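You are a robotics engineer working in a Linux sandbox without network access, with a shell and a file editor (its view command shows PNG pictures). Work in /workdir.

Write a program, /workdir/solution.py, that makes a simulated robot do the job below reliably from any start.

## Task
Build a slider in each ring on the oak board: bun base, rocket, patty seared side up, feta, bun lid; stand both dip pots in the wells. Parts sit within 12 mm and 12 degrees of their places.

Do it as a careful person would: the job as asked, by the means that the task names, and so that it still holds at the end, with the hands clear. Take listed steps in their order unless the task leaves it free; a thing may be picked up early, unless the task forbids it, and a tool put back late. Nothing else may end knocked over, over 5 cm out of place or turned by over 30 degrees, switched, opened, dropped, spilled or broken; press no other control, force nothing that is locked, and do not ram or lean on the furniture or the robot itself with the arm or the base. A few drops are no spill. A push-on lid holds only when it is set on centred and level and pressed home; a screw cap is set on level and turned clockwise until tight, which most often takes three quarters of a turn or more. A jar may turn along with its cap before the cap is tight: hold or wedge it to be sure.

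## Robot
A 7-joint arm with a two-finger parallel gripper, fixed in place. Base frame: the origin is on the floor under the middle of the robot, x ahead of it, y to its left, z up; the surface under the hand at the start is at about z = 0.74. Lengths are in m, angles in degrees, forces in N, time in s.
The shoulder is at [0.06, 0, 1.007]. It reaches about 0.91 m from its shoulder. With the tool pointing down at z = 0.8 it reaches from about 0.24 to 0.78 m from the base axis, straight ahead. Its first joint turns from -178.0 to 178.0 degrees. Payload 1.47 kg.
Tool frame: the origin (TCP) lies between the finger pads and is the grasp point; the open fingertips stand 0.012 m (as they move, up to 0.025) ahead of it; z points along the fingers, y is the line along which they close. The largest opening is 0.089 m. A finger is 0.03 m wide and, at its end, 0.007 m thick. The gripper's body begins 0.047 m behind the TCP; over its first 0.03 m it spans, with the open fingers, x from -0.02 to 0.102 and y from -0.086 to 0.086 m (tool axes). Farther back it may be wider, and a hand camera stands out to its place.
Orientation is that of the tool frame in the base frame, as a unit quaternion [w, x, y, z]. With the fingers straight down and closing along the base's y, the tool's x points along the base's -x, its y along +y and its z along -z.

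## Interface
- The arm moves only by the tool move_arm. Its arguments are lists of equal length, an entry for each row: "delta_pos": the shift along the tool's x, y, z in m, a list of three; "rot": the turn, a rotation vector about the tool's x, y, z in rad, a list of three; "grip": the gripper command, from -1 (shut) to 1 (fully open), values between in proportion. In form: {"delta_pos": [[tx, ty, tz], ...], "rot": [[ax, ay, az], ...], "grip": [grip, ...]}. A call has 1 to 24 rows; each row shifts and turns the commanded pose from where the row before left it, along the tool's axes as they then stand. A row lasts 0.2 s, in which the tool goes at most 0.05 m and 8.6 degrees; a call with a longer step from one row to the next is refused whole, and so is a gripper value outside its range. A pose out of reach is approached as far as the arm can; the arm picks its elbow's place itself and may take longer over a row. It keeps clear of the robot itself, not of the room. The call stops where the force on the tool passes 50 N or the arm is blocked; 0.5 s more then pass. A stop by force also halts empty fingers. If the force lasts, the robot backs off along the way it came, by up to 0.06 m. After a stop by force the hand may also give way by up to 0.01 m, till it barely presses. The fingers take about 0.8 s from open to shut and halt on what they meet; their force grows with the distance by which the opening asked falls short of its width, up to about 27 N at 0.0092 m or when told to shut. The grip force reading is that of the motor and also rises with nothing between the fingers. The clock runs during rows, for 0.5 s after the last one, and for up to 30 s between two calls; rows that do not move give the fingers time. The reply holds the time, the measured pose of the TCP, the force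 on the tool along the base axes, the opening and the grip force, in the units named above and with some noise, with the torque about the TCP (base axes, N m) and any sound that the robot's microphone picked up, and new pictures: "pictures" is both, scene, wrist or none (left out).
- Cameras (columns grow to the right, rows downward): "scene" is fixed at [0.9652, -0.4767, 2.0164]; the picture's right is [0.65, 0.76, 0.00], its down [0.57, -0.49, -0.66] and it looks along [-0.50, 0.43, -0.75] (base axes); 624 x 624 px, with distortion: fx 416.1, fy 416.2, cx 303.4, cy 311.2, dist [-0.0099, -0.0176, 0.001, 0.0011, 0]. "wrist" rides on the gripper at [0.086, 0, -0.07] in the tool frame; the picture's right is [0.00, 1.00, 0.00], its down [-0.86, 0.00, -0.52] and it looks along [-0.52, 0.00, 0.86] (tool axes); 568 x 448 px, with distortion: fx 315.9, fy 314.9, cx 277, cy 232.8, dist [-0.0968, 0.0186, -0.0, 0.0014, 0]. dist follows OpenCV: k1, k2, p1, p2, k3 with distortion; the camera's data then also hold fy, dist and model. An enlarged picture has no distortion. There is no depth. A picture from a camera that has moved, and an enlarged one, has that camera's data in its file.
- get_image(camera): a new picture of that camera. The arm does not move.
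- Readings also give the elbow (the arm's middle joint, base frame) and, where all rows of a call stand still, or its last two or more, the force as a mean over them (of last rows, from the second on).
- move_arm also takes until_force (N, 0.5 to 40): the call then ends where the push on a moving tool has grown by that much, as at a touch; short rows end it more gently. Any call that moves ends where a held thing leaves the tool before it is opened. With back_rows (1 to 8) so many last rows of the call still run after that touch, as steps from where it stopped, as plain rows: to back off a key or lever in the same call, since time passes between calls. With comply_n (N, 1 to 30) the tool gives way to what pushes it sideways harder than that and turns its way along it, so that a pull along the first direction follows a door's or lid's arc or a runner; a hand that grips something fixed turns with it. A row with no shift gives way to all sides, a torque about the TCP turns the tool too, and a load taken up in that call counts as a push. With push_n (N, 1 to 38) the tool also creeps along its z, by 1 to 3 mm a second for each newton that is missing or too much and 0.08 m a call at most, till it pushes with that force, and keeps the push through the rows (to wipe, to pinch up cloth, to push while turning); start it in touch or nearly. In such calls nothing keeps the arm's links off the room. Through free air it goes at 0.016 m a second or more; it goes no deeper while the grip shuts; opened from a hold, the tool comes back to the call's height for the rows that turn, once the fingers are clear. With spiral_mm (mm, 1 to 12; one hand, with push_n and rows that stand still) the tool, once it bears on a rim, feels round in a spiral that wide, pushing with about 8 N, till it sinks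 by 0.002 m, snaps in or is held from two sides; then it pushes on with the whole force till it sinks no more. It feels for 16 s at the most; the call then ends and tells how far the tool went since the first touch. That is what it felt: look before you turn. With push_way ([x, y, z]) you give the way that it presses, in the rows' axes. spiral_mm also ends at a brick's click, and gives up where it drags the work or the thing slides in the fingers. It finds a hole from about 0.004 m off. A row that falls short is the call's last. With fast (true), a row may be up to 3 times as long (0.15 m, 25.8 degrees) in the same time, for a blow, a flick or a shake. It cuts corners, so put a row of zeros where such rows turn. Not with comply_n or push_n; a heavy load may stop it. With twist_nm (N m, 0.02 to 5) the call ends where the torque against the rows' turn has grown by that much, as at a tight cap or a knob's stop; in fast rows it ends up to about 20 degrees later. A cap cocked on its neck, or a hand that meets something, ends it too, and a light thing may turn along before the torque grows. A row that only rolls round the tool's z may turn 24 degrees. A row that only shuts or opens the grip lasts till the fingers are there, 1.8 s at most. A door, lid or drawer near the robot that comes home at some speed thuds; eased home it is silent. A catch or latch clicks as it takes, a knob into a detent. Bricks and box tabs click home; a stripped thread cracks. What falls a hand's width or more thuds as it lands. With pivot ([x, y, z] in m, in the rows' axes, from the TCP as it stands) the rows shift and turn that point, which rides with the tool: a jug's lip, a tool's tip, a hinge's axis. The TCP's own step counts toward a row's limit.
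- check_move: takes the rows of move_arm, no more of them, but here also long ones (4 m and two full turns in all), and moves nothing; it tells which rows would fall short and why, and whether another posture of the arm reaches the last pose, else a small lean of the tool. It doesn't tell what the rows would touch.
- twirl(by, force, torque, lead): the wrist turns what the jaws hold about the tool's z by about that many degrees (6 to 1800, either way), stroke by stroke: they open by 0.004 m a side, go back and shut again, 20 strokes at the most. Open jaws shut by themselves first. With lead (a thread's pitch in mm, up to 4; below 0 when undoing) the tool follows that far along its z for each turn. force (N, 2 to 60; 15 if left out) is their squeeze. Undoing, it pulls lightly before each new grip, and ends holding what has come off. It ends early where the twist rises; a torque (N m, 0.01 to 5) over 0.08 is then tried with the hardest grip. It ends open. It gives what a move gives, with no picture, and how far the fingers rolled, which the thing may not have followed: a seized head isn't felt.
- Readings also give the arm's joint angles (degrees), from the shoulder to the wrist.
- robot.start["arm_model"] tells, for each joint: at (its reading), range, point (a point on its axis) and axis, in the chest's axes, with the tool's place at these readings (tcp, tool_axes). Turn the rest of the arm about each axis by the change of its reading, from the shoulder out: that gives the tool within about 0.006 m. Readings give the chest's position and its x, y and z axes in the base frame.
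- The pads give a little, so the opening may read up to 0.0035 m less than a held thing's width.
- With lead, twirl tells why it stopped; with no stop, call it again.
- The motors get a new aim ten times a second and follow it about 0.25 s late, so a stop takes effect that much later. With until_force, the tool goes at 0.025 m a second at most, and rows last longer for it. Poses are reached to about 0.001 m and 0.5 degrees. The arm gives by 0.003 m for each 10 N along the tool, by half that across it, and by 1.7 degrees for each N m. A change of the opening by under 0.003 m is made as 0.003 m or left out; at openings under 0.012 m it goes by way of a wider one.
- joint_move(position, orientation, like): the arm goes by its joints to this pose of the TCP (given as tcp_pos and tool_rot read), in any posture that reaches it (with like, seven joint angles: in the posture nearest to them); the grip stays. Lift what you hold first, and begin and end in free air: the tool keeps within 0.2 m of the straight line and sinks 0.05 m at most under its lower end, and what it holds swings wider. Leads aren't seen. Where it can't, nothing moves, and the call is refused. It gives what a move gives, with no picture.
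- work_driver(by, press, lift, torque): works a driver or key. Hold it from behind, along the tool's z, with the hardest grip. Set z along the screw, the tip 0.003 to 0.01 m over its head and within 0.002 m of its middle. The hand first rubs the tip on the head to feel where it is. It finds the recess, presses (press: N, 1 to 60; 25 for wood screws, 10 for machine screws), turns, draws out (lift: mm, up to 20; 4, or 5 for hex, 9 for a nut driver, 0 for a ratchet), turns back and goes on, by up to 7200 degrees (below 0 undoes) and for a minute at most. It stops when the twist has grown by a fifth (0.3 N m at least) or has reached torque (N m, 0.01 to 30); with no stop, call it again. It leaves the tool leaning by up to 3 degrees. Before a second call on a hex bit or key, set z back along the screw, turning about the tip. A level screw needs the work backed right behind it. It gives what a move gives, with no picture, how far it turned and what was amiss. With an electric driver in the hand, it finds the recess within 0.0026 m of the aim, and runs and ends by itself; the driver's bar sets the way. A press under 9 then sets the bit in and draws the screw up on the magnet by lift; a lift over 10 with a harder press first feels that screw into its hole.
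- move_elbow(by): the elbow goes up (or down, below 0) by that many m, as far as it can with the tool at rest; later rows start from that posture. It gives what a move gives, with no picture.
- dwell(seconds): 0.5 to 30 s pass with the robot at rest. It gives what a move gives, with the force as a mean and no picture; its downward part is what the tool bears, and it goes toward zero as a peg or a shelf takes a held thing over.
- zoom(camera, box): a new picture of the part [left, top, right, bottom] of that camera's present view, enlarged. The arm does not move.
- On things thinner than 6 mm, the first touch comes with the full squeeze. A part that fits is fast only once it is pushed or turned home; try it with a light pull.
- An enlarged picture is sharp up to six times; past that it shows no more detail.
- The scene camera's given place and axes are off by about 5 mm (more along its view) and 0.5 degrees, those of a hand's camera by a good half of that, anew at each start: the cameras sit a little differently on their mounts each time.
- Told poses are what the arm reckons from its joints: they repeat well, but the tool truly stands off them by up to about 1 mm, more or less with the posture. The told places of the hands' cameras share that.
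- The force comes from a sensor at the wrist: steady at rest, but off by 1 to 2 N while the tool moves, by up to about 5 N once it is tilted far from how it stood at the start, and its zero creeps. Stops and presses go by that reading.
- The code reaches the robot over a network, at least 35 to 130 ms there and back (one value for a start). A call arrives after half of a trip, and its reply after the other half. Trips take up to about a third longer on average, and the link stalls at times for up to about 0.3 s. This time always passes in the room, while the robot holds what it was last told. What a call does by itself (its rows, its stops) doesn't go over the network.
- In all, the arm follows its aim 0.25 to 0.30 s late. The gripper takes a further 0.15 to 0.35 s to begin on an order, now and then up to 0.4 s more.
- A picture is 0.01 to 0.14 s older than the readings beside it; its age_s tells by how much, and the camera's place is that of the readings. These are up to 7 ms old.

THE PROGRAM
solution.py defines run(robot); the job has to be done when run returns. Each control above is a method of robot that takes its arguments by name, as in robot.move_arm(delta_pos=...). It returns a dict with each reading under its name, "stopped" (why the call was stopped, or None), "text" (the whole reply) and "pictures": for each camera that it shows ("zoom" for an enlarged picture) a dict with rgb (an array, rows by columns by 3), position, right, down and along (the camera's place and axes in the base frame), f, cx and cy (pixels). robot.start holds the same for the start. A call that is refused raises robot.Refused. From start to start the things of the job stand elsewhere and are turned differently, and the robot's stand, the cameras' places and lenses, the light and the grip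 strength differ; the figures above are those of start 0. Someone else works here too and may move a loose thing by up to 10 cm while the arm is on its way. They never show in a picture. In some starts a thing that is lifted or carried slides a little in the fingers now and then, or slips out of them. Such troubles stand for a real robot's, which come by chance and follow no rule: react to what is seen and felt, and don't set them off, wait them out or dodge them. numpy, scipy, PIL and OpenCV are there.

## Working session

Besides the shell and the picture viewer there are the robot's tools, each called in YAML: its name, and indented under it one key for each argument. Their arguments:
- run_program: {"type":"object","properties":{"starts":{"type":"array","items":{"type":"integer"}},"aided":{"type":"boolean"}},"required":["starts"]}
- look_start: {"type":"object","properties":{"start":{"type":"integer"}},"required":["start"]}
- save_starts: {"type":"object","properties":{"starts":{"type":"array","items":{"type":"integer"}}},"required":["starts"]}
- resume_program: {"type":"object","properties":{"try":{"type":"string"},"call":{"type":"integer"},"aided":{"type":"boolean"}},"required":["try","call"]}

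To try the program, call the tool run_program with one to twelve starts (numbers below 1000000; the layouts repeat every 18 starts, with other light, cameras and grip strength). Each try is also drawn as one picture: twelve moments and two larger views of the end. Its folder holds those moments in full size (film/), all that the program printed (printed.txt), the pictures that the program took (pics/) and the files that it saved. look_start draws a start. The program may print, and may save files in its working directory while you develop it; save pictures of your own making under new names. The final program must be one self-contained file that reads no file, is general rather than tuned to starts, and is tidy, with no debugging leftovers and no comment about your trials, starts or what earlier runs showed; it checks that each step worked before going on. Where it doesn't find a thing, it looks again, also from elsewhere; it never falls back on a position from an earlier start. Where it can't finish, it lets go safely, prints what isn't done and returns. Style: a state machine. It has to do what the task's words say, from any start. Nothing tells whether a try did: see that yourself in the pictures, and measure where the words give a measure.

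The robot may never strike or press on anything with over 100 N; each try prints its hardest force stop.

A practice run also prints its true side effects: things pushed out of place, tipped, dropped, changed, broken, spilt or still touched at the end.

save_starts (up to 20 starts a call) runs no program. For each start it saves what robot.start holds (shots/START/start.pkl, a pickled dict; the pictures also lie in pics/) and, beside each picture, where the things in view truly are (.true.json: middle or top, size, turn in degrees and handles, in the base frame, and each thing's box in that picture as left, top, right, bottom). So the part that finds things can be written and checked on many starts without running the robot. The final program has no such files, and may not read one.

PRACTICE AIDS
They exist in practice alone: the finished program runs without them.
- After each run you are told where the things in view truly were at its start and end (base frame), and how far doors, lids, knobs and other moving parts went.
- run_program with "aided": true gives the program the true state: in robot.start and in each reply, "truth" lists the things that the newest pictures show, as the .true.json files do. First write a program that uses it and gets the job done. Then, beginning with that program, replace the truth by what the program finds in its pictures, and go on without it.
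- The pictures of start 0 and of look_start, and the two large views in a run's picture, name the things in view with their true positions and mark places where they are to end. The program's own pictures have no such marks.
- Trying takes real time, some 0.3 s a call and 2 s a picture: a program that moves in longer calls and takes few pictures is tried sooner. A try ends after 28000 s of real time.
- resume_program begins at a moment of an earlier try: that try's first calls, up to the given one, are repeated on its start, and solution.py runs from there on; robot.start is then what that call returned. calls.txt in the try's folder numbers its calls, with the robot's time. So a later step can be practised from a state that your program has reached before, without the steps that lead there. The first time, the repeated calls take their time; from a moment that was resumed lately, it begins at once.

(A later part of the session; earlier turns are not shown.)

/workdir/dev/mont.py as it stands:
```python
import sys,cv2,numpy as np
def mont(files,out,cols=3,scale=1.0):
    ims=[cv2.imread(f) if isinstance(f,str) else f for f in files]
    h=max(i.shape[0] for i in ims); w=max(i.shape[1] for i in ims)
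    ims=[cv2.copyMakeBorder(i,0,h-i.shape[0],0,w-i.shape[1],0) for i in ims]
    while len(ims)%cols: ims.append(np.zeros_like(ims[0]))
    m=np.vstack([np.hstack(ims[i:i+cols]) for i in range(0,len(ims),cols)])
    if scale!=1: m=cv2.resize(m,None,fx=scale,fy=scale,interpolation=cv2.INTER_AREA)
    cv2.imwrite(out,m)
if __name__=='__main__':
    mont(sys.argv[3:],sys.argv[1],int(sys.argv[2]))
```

View /workdir/tmp/m1.png

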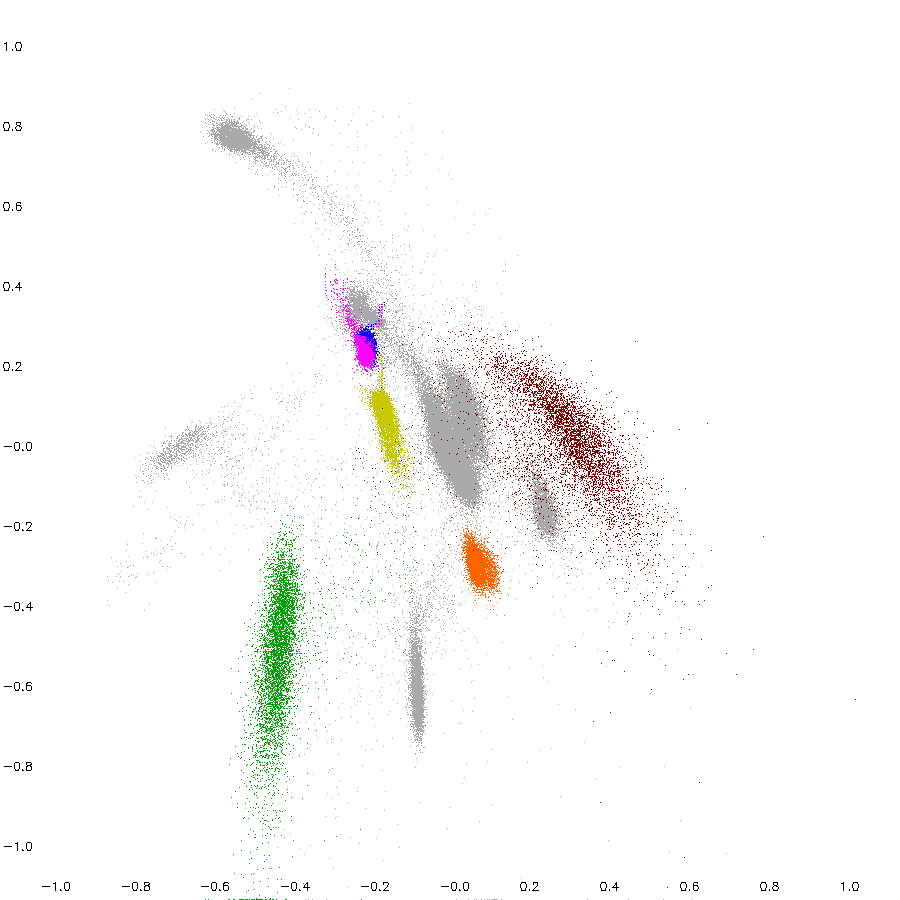

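```bash
cd /workdir && rm -f tmp/mont.py && ls -la . dev src tmp runs | head -120
```

```text
.:
total 48
drwxr-xr-x  9 agent agent 4096 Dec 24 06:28 .
drwxr-xr-x 22 root  root  4096 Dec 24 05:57 ..
drwxr-xr-x  2 agent agent 4096 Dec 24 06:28 dev
drwxr-xr-x  2 agent agent 4096 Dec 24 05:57 pics
drwxr-xr-x 21 agent agent 4096 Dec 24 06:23 runs
drwxr-xr-x 20 agent agent 4096 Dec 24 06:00 shots
-rw-r--r--  1 agent agent 4403 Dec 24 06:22 solution.py
drwxr-xr-x  2 agent agent 4096 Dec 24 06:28 src
drwxr-xr-x  3 agent agent 4096 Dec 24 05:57 start0
drwxr-xr-x  2 agent agent 4096 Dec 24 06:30 tmp

dev:
total 36
drwxr-xr-x 2 agent agent 4096 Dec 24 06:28 .
drwxr-xr-x 9 agent agent 4096 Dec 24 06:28 ..
-rw-r--r-- 1 agent agent 2443 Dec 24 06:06 base.py
-rw-r--r-- 1 agent agent 4403 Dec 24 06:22 collect.py
-rw-r--r-- 1 agent agent  764 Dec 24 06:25 data.py
-rw-r--r-- 1 agent agent  284 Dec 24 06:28 lib.py
-rw-r--r-- 1 agent agent  596 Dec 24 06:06 mont.py
-rw-r--r-- 1 agent agent  630 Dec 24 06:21 view.py

runs:
total 84
drwxr-xr-x 21 agent agent 4096 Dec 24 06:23 .
drwxr-xr-x  9 agent agent 4096 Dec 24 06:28 ..
drwxr-xr-x  3 agent agent 4096 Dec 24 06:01 002_start9
drwxr-xr-x  4 agent agent 4096 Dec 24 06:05 003_start0
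drwxr-xr-x  4 agent agent 4096 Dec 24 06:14 004_start0
drwxr-xr-x  4 agent agent 4096 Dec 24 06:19 005_start6
drwxr-xr-x  4 agent agent 4096 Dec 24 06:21 006_start16
drwxr-xr-x  4 agent agent 4096 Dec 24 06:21 006_start17
drwxr-xr-x  4 agent agent 4096 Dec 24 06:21 006_start3
drwxr-xr-x  4 agent agent 4096 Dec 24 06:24 007_start19
drwxr-xr-x  4 agent agent 4096 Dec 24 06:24 007_start20
drwxr-xr-x  4 agent agent 4096 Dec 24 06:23 007_start22
drwxr-xr-x  4 agent agent 4096 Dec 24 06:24 007_start23
drwxr-xr-x  4 agent agent 4096 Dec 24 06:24 007_start25
drwxr-xr-x  4 agent agent 4096 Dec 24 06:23 007_start26
drwxr-xr-x  4 agent agent 4096 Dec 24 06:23 007_start27
drwxr-xr-x  4 agent agent 4096 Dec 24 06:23 007_start29
drwxr-xr-x  4 agent agent 4096 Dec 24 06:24 007_start30
drwxr-xr-x  4 agent agent 4096 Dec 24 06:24 007_start31
drwxr-xr-x  4 agent agent 4096 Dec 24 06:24 007_start32
drwxr-xr-x  4 agent agent 4096 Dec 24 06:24 007_start33

src:
total 32
drwxr-xr-x 2 agent agent 4096 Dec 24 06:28 .
drwxr-xr-x 9 agent agent 4096 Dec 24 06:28 ..
-rw-r--r-- 1 agent agent 1506 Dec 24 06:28 10_head.py
-rw-r--r-- 1 agent agent 2546 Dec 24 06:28 20_geom.py
-rw-r--r-- 1 agent agent 4807 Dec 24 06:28 30_view.py
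-rw-r--r-- 1 agent agent 5211 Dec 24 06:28 40_board.py

tmp:
total 20072
drwxr-xr-x 2 agent agent    4096 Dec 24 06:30 .
drwxr-xr-x 9 agent agent    4096 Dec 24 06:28 ..
-rw-r--r-- 1 agent agent  983183 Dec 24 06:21 a.png
-rw-r--r-- 1 agent agent     517 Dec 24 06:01 a.py
-rw-r--r-- 1 agent agent    1357 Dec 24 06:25 b.py
-rw-r--r-- 1 agent agent    2093 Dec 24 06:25 c.py
-rw-r--r-- 1 agent agent    2638 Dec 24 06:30 cal.pkl
-rw-r--r-- 1 agent agent     972 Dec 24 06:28 cal.py
-rw-r--r-- 1 agent agent    2272 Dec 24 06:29 cal2.py
-rw-r--r-- 1 agent agent   65694 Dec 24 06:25 m1.png
-rw-r--r-- 1 agent agent 3293662 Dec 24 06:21 m2.png
-rw-r--r-- 1 agent agent 3333436 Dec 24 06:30 scene0.png
-rw-r--r-- 1 agent agent 3251838 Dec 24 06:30 scene1.png
-rw-r--r-- 1 agent agent 3396664 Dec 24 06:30 scene2.png
-rw-r--r-- 1 agent agent   14070 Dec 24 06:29 sol.py
-rw-r--r-- 1 agent agent 2114910 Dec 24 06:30 wrist0.png
-rw-r--r-- 1 agent agent 1917711 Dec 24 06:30 wrist1.png
-rw-r--r-- 1 agent agent 2125020 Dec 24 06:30 wrist2.png
```

```bash
cd /workdir && cat src/10_head.py src/20_geom.py src/30_view.py src/40_board.py
```

```text
"""Build three sliders in the rings of the oak board and stand both dip pots in its wells.

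The hand camera does all the looking. It is calibrated on the board's rings, the table is mapped,
and a state machine then moves one part at a time: look, grip lightly, carry low, measure the part
in the hand, set it down, look again. Lengths are in m, angles in degrees, forces in N.
"""
from dataclasses import dataclass, field

import cv2
import numpy as np
from scipy.optimize import least_squares, linprog
from scipy.spatial.transform import Rotation

UP = np.array([0.0, 0.0, 1.0])

# The robot.
SHOULDER = np.array([0.06, 0.0, 1.007])
WRIST_BACK, WRIST_SIDE = 0.247, 0.076       # wrist centre: behind the TCP, beside the tool's axis
UPPER_ARM, FOREARM = 0.2977, 0.3512
HOME = ([0.50, 0.0, 1.00], [0, -7, 0, 119, 0, 68, 0])
FULL_OPENING = 0.089
PAD_HALF = 0.015
CAMERA_AT = np.array([0.086, 0.0, -0.07])   # tool frame
CAMERA_ALONG = np.array([-0.518, 0.0, 0.855])
DOWN_LEAN = 31                              # the lean at which the camera looks straight down

# The furniture. Board places are given along and across the board, from the middle ring.
TABLE_Z = 0.74
MAT_THICK = 0.008
BOARD_THICK = 0.018
BOARD_SIZE, BOARD_MIDDLE = (0.30, 0.17), (0.0, -0.035)
RINGS, RING_RADIUS = np.array([[-0.095, 0.0], [0.0, 0.0], [0.095, 0.0]]), 0.032
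WELLS, WELL_RADIUS = np.array([[-0.0475, -0.081], [0.0475, -0.081]]), 0.021
WELL_DEPTH = 0.010
MAP_BOX = (0.0, 1.10, -0.80, 0.80)          # x from, x to, y from, y to


# ---------------------------------------------------------------------------------------- geometry

def unit(v):
    return v / np.linalg.norm(v, axis=-1, keepdims=True)


def wrap(angle, period=360.0):
    return (angle + period / 2) % period - period / 2


def turn(axis, angle):
    return Rotation.from_euler(axis, angle, degrees=True).as_matrix()


def turn2(angle):
    return turn("z", angle)[:2, :2]


def heading(v):
    return float(np.degrees(np.arctan2(v[1], v[0])))


def azimuth(p):
    return heading(np.asarray(p)[:2] - SHOULDER[:2])


def apart(p, q):
    """Horizontal distance."""
    return float(np.hypot(p[0] - q[0], p[1] - q[1]))


def circle(count):
    angles = np.arange(count) * 2 * np.pi / count
    return np.stack([np.cos(angles), np.sin(angles)], -1)


def at_height(xy, z):
    xy = np.asarray(xy, float)[..., :2]
    return np.concatenate([xy, np.broadcast_to(z, xy.shape[:-1])[..., None]], -1)


def tilt_of(normal):
    return float(np.degrees(np.arccos(np.clip(normal[2], -1, 1))))


def frame_on(normal):
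    """The least rotation that takes the vertical to this normal."""
    axis = np.cross(UP, normal)
    if np.linalg.norm(axis) < 1e-9:
        return np.eye(3)
    return Rotation.from_rotvec(unit(axis) * np.radians(tilt_of(normal))).as_matrix()


def tool_rotation(yaw, lean=0.0):
    """Fingers down, the camera's side towards yaw, the fingers swung towards that side by lean."""
    return turn("z", yaw) @ turn("y", -lean) @ np.diag([1.0, -1.0, -1.0])


def tip_ahead(opening):
    """How far the fingertips stand ahead of the TCP; they move on an arc."""
    return float(np.sqrt(0.055 ** 2 - (opening / 2 - 0.009) ** 2) - 0.0297)


def finger_boxes(opening):
    """Boxes (low corner, high corner) in the tool frame that enclose both fingers."""
    tip, boxes = tip_ahead(opening), []
    for start, end, half, thick in ((0.0, 0.018, 0.015, 0.007), (0.018, 0.040, 0.016, 0.015),
                                    (0.040, 0.075, 0.018, 0.040)):
        for inner, outer in ((opening / 2, opening / 2 + thick), (-opening / 2 - thick, -opening / 2)):
            boxes.append((np.array([-half, inner, tip - end]), np.array([half, outer, tip - start])))
    return boxes


def box_points(low, high, spacing):
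    """Points on the faces of a box."""
    ticks = [np.linspace(a, b, max(2, int(np.ceil((b - a) / spacing)) + 1)) for a, b in zip(low, high)]
    points = np.stack(np.meshgrid(*ticks), -1).reshape(-1, 3)
    return points[(np.isclose(points, low) | np.isclose(points, high)).any(1)]


# ---------------------------------------------------------------------------------------- pictures

class Grid:
    """A square raster on a level plane; rows run along x, columns along y."""

    def __init__(self, box, cell):
        self.cell = cell
        self.origin = np.array([box[0], box[2]])
        self.shape = (int(round((box[1] - box[0]) / cell)), int(round((box[3] - box[2]) / cell)))

    @classmethod
    def around(cls, xy, half, cell):
        return cls((xy[0] - half, xy[0] + half, xy[1] - half, xy[1] + half), cell)

    def points(self):
        return self.place(np.stack(np.indices(self.shape), -1))

    def place(self, index):
        return self.origin + np.asarray(index) * self.cell

    def read(self, raster, xy):
        index = np.rint((xy[..., :2] - self.origin) / self.cell).astype(int)
        return raster[index[..., 0].clip(0, self.shape[0] - 1), index[..., 1].clip(0, self.shape[1] - 1)]


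def sample(image, pixels, outside=0):
    """Bilinear values of an image at a two-dimensional array of pixel places."""
    return cv2.remap(image, pixels.astype(np.float32), None, cv2.INTER_LINEAR,
                     borderMode=cv2.BORDER_CONSTANT, borderValue=outside)


def disc(radius):
    size = 2 * int(round(radius)) + 1
    return cv2.getStructuringElement(cv2.MORPH_ELLIPSE, (size, size))


def peaks(score, floor, radius):
    """Indices of the local maxima above floor, the best first, at least radius apart."""
    window = np.ones((int(radius) | 1,) * 2, np.uint8)
    found = np.argwhere((score >= cv2.dilate(score, window)) & (score > floor))
    kept = []
    for index in sorted(found, key=lambda i: -score[tuple(i)]):
        if all(np.linalg.norm(index - other) >= radius for other in kept):
            kept.append(index)
    return kept


class View:
    """A picture of the hand camera with the camera's pose; mount corrects the pose that was told."""

    def __init__(self, picture, tool, opening, mount):
        self.rgb = np.asarray(picture["rgb"])
        self.tool, self.opening = tool, opening
        self.told_place = np.asarray(picture["position"], float)
        self.told_axes = Rotation.from_matrix(
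            np.stack([picture["right"], picture["down"], picture["along"]], 1)).as_matrix()
        self.matrix = np.array([[picture["f"], 0, picture["cx"]],
                                [0, picture.get("fy", picture["f"]), picture["cy"]], [0, 0, 1]], float)
        self.dist = np.asarray(picture.get("dist", np.zeros(5)), float)
        self.grey = np.log(self.rgb.astype(np.float32).mean(2) + 6)
        self.labels = None
        self.remount(mount)

    def aim(self, mount):
        self.place = self.told_place + self.told_axes @ mount[:3]
        self.axes = self.told_axes @ Rotation.from_rotvec(mount[3:]).as_matrix()

    def remount(self, mount):
        """Take up a mount correction and mark the pixels that the fingers do not hide."""
        self.aim(mount)
        hidden = np.zeros(self.grey.shape, np.uint8)
        position, rotation = self.tool
        for low, high in finger_boxes(self.opening):
            pixels = self.project(position + box_points(low, high, 0.01) @ rotation.T)
            pixels = pixels[np.abs(pixels).max(1) < 2000]
            if len(pixels) > 2:
                cv2.fillConvexPoly(hidden, cv2.convexHull(np.rint(pixels).astype(np.int32)), 1)
        hidden[[0, -1], :] = hidden[:, [0, -1]] = 1
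        self.clear = 1 - cv2.dilate(hidden, disc(4 if mount.any() else 16)).astype(np.float32)

    def project(self, points):
        local = (points - self.place) @ self.axes
        depth = np.maximum(local[..., 2], 1e-3)
        x, y = local[..., 0] / depth, local[..., 1] / depth
        k1, k2, p1, p2, k3 = self.dist
        r2 = x * x + y * y
        gain = 1 + r2 * (k1 + r2 * (k2 + r2 * k3))
        bent = np.stack([x * gain + 2 * p1 * x * y + p2 * (r2 + 2 * x * x),
                         y * gain + p1 * (r2 + 2 * y * y) + 2 * p2 * x * y], -1)
        pixels = bent * np.diag(self.matrix)[:2] + self.matrix[:2, 2]
        return np.where((r2 < 4)[..., None], pixels, -1e4)

    def sights(self, pixels):
        """Directions through pixels in the camera's own axes."""
        flat = cv2.undistortPointsIter(np.asarray(pixels, float).reshape(-1, 1, 2), self.matrix, self.dist,
                                       None, None, (cv2.TERM_CRITERIA_COUNT, 15, 0))
        return at_height(flat.reshape(-1, 2), 1.0)

    def on_plane(self, sights, z):
        rays = sights @ self.axes.T
        return (self.place + rays * ((z - self.place[2]) / rays[:, 2])[:, None])[:, :2]

    def sees(self, points):
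        """The share of these points that lie in the open part of the picture."""
        return float(sample(self.clear, self.project(points).reshape(1, -1, 2)).mean())


# ---------------------------------------------------------------------------------------- the board

@dataclass
class Board:
    middle: np.ndarray      # of the middle ring
    yaw: float
    top: float

    def place(self, local):
        return self.middle + np.asarray(local) @ turn2(self.yaw).T

    def local(self, xy):
        return (xy[..., :2] - self.middle) @ turn2(self.yaw)

    def covers(self, xy, margin=0.0):
        return (np.abs(self.local(xy) - BOARD_MIDDLE) <= np.array(BOARD_SIZE) / 2 + margin).all(-1)


def radial_profiles(view, centre, z, radii, count):
    """Brightness along spokes round a level circle, the spokes' points, and which are in view."""
    points = centre + circle(count)[:, None] * radii[None, :, None]
    pixels = view.project(at_height(points, z))
    return sample(view.grey, pixels), sample(view.clear, pixels).min(1) > 0.99


def ring_line(view, centre, z, reach):
    """Camera sights of the dark line of a ring that lies within reach of where it is expected."""
    step, side = 0.00025, 10
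    radii = RING_RADIUS + np.arange(-reach - side * step, reach + (side + 0.5) * step, step)
    profile, seen = radial_profiles(view, centre, z, radii, 48)
    profile = cv2.GaussianBlur(profile, (7, 1), 1.5)
    depth = (profile[:, :-2 * side] + profile[:, 2 * side:]) / 2 - profile[:, side:-side]
    lesser = np.minimum(profile[:, :-2 * side], profile[:, 2 * side:]) - profile[:, side:-side]
    best, spokes = depth.argmax(1), np.arange(48)
    good = seen & (lesser[spokes, best] > 0.04) & (best > 0) & (best < depth.shape[1] - 1)
    points = centre + circle(48)[good] * radii[best[good] + side, None]
    return view.sights(view.project(at_height(points, z))) if good.sum() >= 8 else np.zeros((0, 3))


def rim_strength(view, centre, z):
    """How strongly the rim of an empty well shows at or near this place."""
    best = 0.0
    for shift in np.vstack([[0, 0], 0.002 * circle(6)]):
        profile, seen = radial_profiles(view, centre + shift, z, WELL_RADIUS + np.array([-0.002, 0.002]), 32)
        if seen.mean() > 0.6:
            best = max(best, float(np.median(profile[seen, 1] - profile[seen, 0])))
    return best


def find_board(views, top):
    """The board as three thin dark rings in a row with two wells beside them, or None."""
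    grid, best = Grid(MAP_BOX, 0.002), (0.0, None)
    offsets = np.stack(np.indices((41, 41)), -1) - 20
    band = np.exp(-(np.linalg.norm(offsets, axis=-1) - RING_RADIUS / grid.cell) ** 2)
    sector = np.floor(np.arctan2(offsets[..., 1], offsets[..., 0]) / (np.pi / 4)) % 8
    arcs = [(band * (sector == k) / band[sector == k].sum()).astype(np.float32) for k in range(8)]
    for view in views:
        pixels = view.project(at_height(grid.points(), top))
        lines = cv2.morphologyEx(sample(view.grey, pixels), cv2.MORPH_BLACKHAT, disc(3))
        lines = np.minimum(lines, 0.25) * sample(view.clear, pixels)
        score = np.sort([cv2.filter2D(lines, -1, arc) for arc in arcs], 0)[1:5].mean(0)
        found = [grid.place(index) for index in peaks(score, 0.03, 15)[:12]]
        for i, first in enumerate(found):
            for last in found[i + 1:]:
                if abs(apart(first, last) / apart(RINGS[0], RINGS[2]) - 1) > 0.05:
                    continue
                for middle in found:
                    strength = float(grid.read(score, np.array([first, middle, last])).min())
                    if apart(middle, (first + last) / 2) < 0.005 and strength > best[0]:
                        best = (strength, Board((first + middle + last) / 3, heading(last - first), top))
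    board = best[1]
    if board is None:
        return None
    sides = [board, Board(board.middle, wrap(board.yaw + 180), top)]
    return max(sides, key=lambda b: sum(rim_strength(v, w, top) for v in views for w in b.place(WELLS)))


def ring_errors(views, lines, board):
    return np.concatenate([np.linalg.norm(view.on_plane(sights, board.top) - centre, axis=1) - RING_RADIUS
                           for view, rings in zip(views, lines)
                           for sights, centre in zip(rings, board.place(RINGS))])


def calibrate(views, board, mount):
    """Fit the camera's mount and the board's pose to the rings. Returns both and the typical misfit."""
    x = np.concatenate([mount, board.middle, [board.yaw, board.top]])
    spread = np.array([0.005] * 3 + [0.008] * 3 + [1.0, 1.0, 1e3, 0.01])
    expected = np.concatenate([np.zeros(6), x[6:]])
    for reach in (0.012, 0.004, 0.002):
        lines = [[ring_line(view, centre, board.top, reach) for centre in board.place(RINGS)] for view in views]
        if sum(len(sights) for rings in lines for sights in rings) < 60 * len(views):
            return mount, board, np.inf

        def errors(x):
            for view in views:
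                view.aim(x[:6])
            misfit = ring_errors(views, lines, Board(x[6:8], x[8], x[9]))
            return np.concatenate([misfit, 0.001 * (x - expected) / spread])

        x = least_squares(errors, x, loss="soft_l1", f_scale=reach / 4, x_scale=[1] * 8 + [500, 1]).x
        board = Board(x[6:8], x[8], x[9])
        misfit = np.median(np.abs(errors(x)))
    return x[:6], board, misfit
```

```bash
cd /workdir && cat dev/base.py dev/data.py dev/lib.py dev/mont.py dev/view.py dev/collect.py tmp/cal2.py
```

```text
import numpy as np, cv2, pickle
from scipy.spatial.transform import Rotation as Rot
np.set_printoptions(precision=4, suppress=True, linewidth=200)
def quat_R(q): return Rot.from_quat([q[1],q[2],q[3],q[0]]).as_matrix()
def R_quat(R):
    x,y,z,w=Rot.from_matrix(R).as_quat(); return [float(w),float(x),float(y),float(z)]
def tool_R(yaw, lean=0.0):
    "yaw: direction of tool x (camera side), deg; lean: fingers swing toward camera side"
    return Rot.from_euler('z',yaw,degrees=True).as_matrix()@Rot.from_euler('y',-lean,degrees=True).as_matrix()@np.diag([1.,-1,-1])
def gcmd(w): return float(np.clip(2*w/0.089-1,-1,1))
class A:
    def __init__(s,robot):
        s.r=robot; s.last=robot.start; s.grip=1.0; s.upd(robot.start); s.shots=[]
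    def upd(s,r):
        if 'tcp_pos' in r:
            s.last=r; s.p=np.array(r['tcp_pos'],float); s.R=quat_R(r['tool_rot'])
        return r
    def rows(s,p,R,step=0.04,astep=7.5):
        d=np.asarray(p)-s.p; rv=Rot.from_matrix(s.R.T@R).as_rotvec()
        n=int(max(1,np.ceil(np.linalg.norm(d)/step),np.ceil(np.degrees(np.linalg.norm(rv))/astep)))
        dp=[];rr=[]
        for i in range(n):
            Ri=s.R@Rot.from_rotvec(rv*i/n).as_matrix()
            dp.append((Ri.T@d/n).tolist()); rr.append((rv/n).tolist())
        return dp,rr
    def go(s,p,R=None,step=0.04,**k):
        R=s.R if R is None else R
        dp,rr=s.rows(p,R,step)
        for i in range(0,len(dp),24):
            r=s.upd(s.r.move_arm(delta_pos=dp[i:i+24],rot=rr[i:i+24],grip=[s.grip]*len(dp[i:i+24]),**k))
            if r['stopped']: break
        return r
    def width(s,w,n=1):
        s.grip=gcmd(w)
        return s.upd(s.r.move_arm(delta_pos=[[0,0,0]]*n,rot=[[0,0,0]]*n,grip=[s.grip]*n))
    def pic(s,tag='',cam='wrist'):
        r=s.r.get_image(camera=cam); p=r['pictures'][cam]
        s.shots.append(dict(tag=tag,pic=p,p=s.p,R=s.R,truth=r.get('truth'),width=s.last['width']))
        return r
    def zoom(s,box,tag='',cam='wrist'):
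        r=s.r.zoom(camera=cam,box=box); p=r['pictures']['zoom']
        s.shots.append(dict(tag=tag,pic=p,p=s.p,R=s.R,truth=r.get('truth'),width=s.last['width']))
        return r
    def save(s): pickle.dump(s.shots,open('shots.pkl','wb'))
    def show(s,t=''):
        r=s.last; print(t,'t',r['time_s'],'p',s.p,'F',r['ft_force'],'w',r['width'],'gf',r['gripper_force'],'J',r['joint angles'],r['stopped'])
def tip(w): return 0.055*np.sqrt(1-((w/2-0.009)/0.055)**2)-0.0297
import pickle,glob,json,re,os,numpy as np
KIND={'bun base':'base','bun lid':'lid','rocket tuft':'rocket','goat patty':'patty','feta slice':'feta','dip pot':'pot'}
def add(things,ts):
    for t in ts or []:
        if not any(u['name']==t['name'] and np.linalg.norm(np.subtract(u['centre'],t['centre']))<0.01 for u in things): things.append(t)
def load(pattern='00[67]_start*'):
    out={}
    for d in sorted(glob.glob('/workdir/runs/'+pattern)):
        s=int(re.search(r'start(\d+)',d).group(1))
        S=pickle.load(open(d+'/shots.pkl','rb')); things=[]
        for q in S: add(things,q['truth'])
        for c in('scene','wrist'): add(things,json.load(open(f'/workdir/shots/{s%18}/pics/000_{c}.true.json'))['things'])
        out[s]=(S,things)
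    return out
import glob,types,sys
def build(upto='99'):
    return ''.join(open(f).read() for f in sorted(glob.glob('/workdir/src/*.py')) if f.split('/')[-1][:2]<=upto)
def module():
    open('/workdir/tmp/sol.py','w').write(build()); sys.path.insert(0,'/workdir/tmp')
    import sol; return sol
import sys,cv2,numpy as np
def mont(files,out,cols=3,scale=1.0):
    ims=[cv2.imread(f) if isinstance(f,str) else f for f in files]
    h=max(i.shape[0] for i in ims); w=max(i.shape[1] for i in ims)
    ims=[cv2.copyMakeBorder(i,0,h-i.shape[0],0,w-i.shape[1],0) for i in ims]
    while len(ims)%cols: ims.append(np.zeros_like(ims[0]))
    m=np.vstack([np.hstack(ims[i:i+cols]) for i in range(0,len(ims),cols)])
    if scale!=1: m=cv2.resize(m,None,fx=scale,fy=scale,interpolation=cv2.INTER_AREA)
    cv2.imwrite(out,m)
if __name__=='__main__':
    mont(sys.argv[3:],sys.argv[1],int(sys.argv[2]))
import sys,pickle,cv2,numpy as np
sys.path.insert(0,'/workdir/dev')
from mont import mont
run,pref,cols,scale=sys.argv[1],sys.argv[2],int(sys.argv[3]),float(sys.argv[4])
S=pickle.load(open(f'/workdir/runs/{run}/shots.pkl','rb'))
ims=[]
for i,s in enumerate(S):
    if any(s['tag'].startswith(p) for p in pref.split(',')):
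        im=np.ascontiguousarray(s['pic']['rgb'][...,::-1])
        if len(sys.argv)>5:
            l,t,r,b=map(int,sys.argv[5].split(',')); im=np.ascontiguousarray(im[t:b,l:r])
        cv2.putText(im,f"{i} {s['tag']}",(3,14),0,0.45,(255,255,255),1); ims.append(im)
mont(ims,'/workdir/tmp/m1.png',cols,scale)
import numpy as np, cv2, pickle
from scipy.spatial.transform import Rotation as Rot
np.set_printoptions(precision=4, suppress=True, linewidth=200)
def quat_R(q): return Rot.from_quat([q[1],q[2],q[3],q[0]]).as_matrix()
def R_quat(R):
    x,y,z,w=Rot.from_matrix(R).as_quat(); return [float(w),float(x),float(y),float(z)]
def tool_R(yaw, lean=0.0):
    "yaw: direction of tool x (camera side), deg; lean: fingers swing toward camera side"
    return Rot.from_euler('z',yaw,degrees=True).as_matrix()@Rot.from_euler('y',-lean,degrees=True).as_matrix()@np.diag([1.,-1,-1])
def gcmd(w): return float(np.clip(2*w/0.089-1,-1,1))
class A:
    def __init__(s,robot):
        s.r=robot; s.last=robot.start; s.grip=1.0; s.upd(robot.start); s.shots=[]
    def upd(s,r):
        if 'tcp_pos' in r:
            s.last=r; s.p=np.array(r['tcp_pos'],float); s.R=quat_R(r['tool_rot'])
        return r
    def rows(s,p,R,step=0.04,astep=7.5):
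        d=np.asarray(p)-s.p; rv=Rot.from_matrix(s.R.T@R).as_rotvec()
        n=int(max(1,np.ceil(np.linalg.norm(d)/step),np.ceil(np.degrees(np.linalg.norm(rv))/astep)))
        dp=[];rr=[]
        for i in range(n):
            Ri=s.R@Rot.from_rotvec(rv*i/n).as_matrix()
            dp.append((Ri.T@d/n).tolist()); rr.append((rv/n).tolist())
        return dp,rr
    def go(s,p,R=None,step=0.04,**k):
        R=s.R if R is None else R
        dp,rr=s.rows(p,R,step)
        for i in range(0,len(dp),24):
            r=s.upd(s.r.move_arm(delta_pos=dp[i:i+24],rot=rr[i:i+24],grip=[s.grip]*len(dp[i:i+24]),**k))
            if r['stopped']: break
        return r
    def width(s,w,n=1):
        s.grip=gcmd(w)
        return s.upd(s.r.move_arm(delta_pos=[[0,0,0]]*n,rot=[[0,0,0]]*n,grip=[s.grip]*n))
    def pic(s,tag='',cam='wrist'):
        r=s.r.get_image(camera=cam); p=r['pictures'][cam]
        s.shots.append(dict(tag=tag,pic=p,p=s.p,R=s.R,truth=r.get('truth'),width=s.last['width']))
        return r
    def zoom(s,box,tag='',cam='wrist'):
        r=s.r.zoom(camera=cam,box=box); p=r['pictures']['zoom']
        s.shots.append(dict(tag=tag,pic=p,p=s.p,R=s.R,truth=r.get('truth'),width=s.last['width']))
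        return r
    def save(s): pickle.dump(s.shots,open('shots.pkl','wb'))
    def show(s,t=''):
        r=s.last; print(t,'t',r['time_s'],'p',s.p,'F',r['ft_force'],'w',r['width'],'gf',r['gripper_force'],'J',r['joint angles'],r['stopped'])
def tip(w): return 0.055*np.sqrt(1-((w/2-0.009)/0.055)**2)-0.0297
SH=np.array([0.06,0,1.007])
def wrist(p,R):
    z=R[:,2]; a=np.array(p)-0.247*z-SH; u=a-z*(a@z); n=np.linalg.norm(u)
    return np.linalg.norm(a-0.076*u/n), (a-0.076*u/n)
def azim(p): return np.degrees(np.arctan2(p[1],p[0]-0.06))
CAM=np.array([0.086,0,-0.07]); AX=np.array([-0.518,0,0.855])
def look_pose(t,dist,dyaw=0,leans=(31,25,20,15,10,5,0,36,42)):
    for lean in leans:
        R=tool_R(azim(t)+dyaw,lean); p=np.array(t)-dist*(R@AX)-R@CAM
        d,w=wrist(p,R)
        if 0.24<d<0.635 and w[:2]@(np.array(t[:2])-SH[:2])/np.linalg.norm(np.array(t[:2])-SH[:2])>0.12: return p,R
    return None
def run(robot):
    a=A(robot)
    home=lambda: a.upd(robot.joint_move(position=[0.50,0,1.0],orientation=R_quat(tool_R(0,0)),like=[0,-7,0,119,0,68,0]))
    home()
    things=[]
    def note(r):
        for t in r['truth']:
            if not any(u['name']==t['name'] and np.linalg.norm(np.subtract(u['centre'],t['centre']))<0.01 for u in things): things.append(t)
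    for az in (0,-28,-56,28,56):
        R=tool_R(az,31); c=np.array([0.06+0.5*np.cos(np.radians(az)),0.5*np.sin(np.radians(az)),1.25])
        if az==28: a.go([0.52,0,1.15],tool_R(0,31))
        a.go(c-R@CAM,R,step=0.048); note(a.pic('survey'))
    b=[t for t in things if t['name'].startswith('oak')][0]; bc=np.array(b['centre'])+[0,0,0.009]
    for dy,leans,dist in [(80,(31,),0.30),(0,(0,),0.32),(-80,(31,),0.30),(0,(31,25,20,15,10),0.28)]:
        q=look_pose(bc,dist,dy,leans)
        if q is None: print('no board look',dy); continue
        a.go(*q,step=0.048); note(a.pic('board'))
    items=sorted([t for t in things if t['size'][0]<0.06 and t['name'] in('bun base','bun lid','rocket tuft','goat patty','feta slice','dip pot')],key=lambda t:azim(t['centre']))
    for t in items:
        q=look_pose(t['centre'],0.24)
        if q is None: print('no look',t); continue
        a.go(*q,step=0.048); r=a.pic('close '+t['name']); a.shots[-1]['target']=t
    print(len(items))
    a.save()
import sys,time; sys.path.insert(0,'/workdir/dev')
from data import *; from lib import module; import cv2
from scipy.optimize import least_squares
m=module(); np.set_printoptions(precision=1,suppress=True,linewidth=200)
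D=load(); out={}; W=[]; RR=[]
for s,(S,T) in D.items():
    V=[m.View(q['pic'],(q['p'],q['R']),q['width'],np.zeros(6)) for q in S[:9] if q['tag'] in('survey','board')]
    b=m.find_board(V[:5],0.758)
    bt=[t for t in T if t['name'].startswith('oak')][0]
    mount,b2,mis=m.calibrate(V,b,np.zeros(6))
    loc=(b2.middle-bt['centre'][:2])@m.turn2(bt['yaw'])
    for v in V: v.remount(mount)
    lines=[[m.ring_line(v,c,b2.top,0.002) for c in b2.place(m.RINGS)] for v in V[5:]]
    e=m.ring_errors(V[5:],lines,b2); RR.append(np.median(e))
    per=[]
    for v,l in zip(V[5:],lines):
        r=least_squares(lambda x:m.ring_errors([v],[l],m.Board(b2.middle+x,b2.yaw,b2.top))-np.median(e),[0,0]); per.append(r.x*1e3)
    print(s,'mount',mount[:3]*1e3,np.degrees(mount[3:])*10,'board',loc*1e3,'%.1f'%m.wrap(b2.yaw-bt['yaw']),'z %.1f'%((b2.top-.758)*1e3),'mis %.2f'%(mis*1e3),*per)
    out[s]=(mount,b2.middle,b2.yaw,b2.top)
    for v in V[5:]:
        for k,w in enumerate(b2.place(m.WELLS)):
            radii=np.arange(0.017,0.026,0.00025)
            prof,seen=m.radial_profiles(v,w,b2.top,radii,48); g=np.gradient(cv2.GaussianBlur(prof,(7,1),1.5),axis=1)
            j=g.argmax(1); ok=seen&(g.max(1)>0.012)
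            if ok.sum()<36: continue
            P=b2.local(w+m.circle(48)[ok]*radii[j[ok],None])
            r=least_squares(lambda x:np.linalg.norm(P-x[:2],axis=1)-x[2],[*m.WELLS[k],0.021],loss='soft_l1',f_scale=0.0003).x
            W.append([abs(r[0]),r[1],r[2]])
print(np.mean(RR)*1e3); W=np.array(W)*1e3; print(len(W),np.round(np.median(W,0),2).tolist(),W.std(0))
pickle.dump(out,open('/workdir/tmp/cal.pkl','wb'))
ims=[]
S=pickle.load(open('/workdir/runs/004_start0/shots.pkl','rb'))
for q in [D[19][0][0],D[19][0][12]]+[S[i] for i in (1,5,9,17)]:
    v=m.View(q['pic'],(q['p'],q['R']),q['width'],out[19][0])
    im=v.rgb[...,::-1].copy(); cs,_=cv2.findContours((v.clear<.5).astype('u1'),cv2.RETR_LIST,cv2.CHAIN_APPROX_NONE); cv2.drawContours(im,cs,-1,(0,255,0),1); ims.append(im)
from mont import mont; mont(ims,'/workdir/tmp/m1.png',3)
```

```bash
cd /workdir && time python3 tmp/cal2.py | tail -5
```

```text
31 mount [-2.7 -3.2  0.9] [-5.6  0.2 -1.5] board [ 1.3 36.4] -0.3 z -0.6 mis 0.24 [-0.2  0.1] [-0.1 -0.2] [0.1 0.2] [ 0.2 -0.2]
32 mount [2.6 1.1 4.8] [0.2 1.1 0.2] board [-1.1 35.1] -0.3 z 0.2 mis 0.24 [-0.1 -0.1] [ 0.  -0.1] [-0.1  0.1] [ 0.2 -0.2]
33 mount [ 1.3  0.4 -2.1] [-3.6  0.9 -0.3] board [ 0.4 35.6] 0.2 z 0.6 mis 0.24 [-0.1 -0.1] [-0. -0.] [-0.2 -0. ] [0.  0.1]
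-0.23333333333330045
119 [47.26, -81.73, 21.25] [0.3 0.3 0.2]
real	0m18.332s
user	0m19.237s
sys	0m0.803s
```

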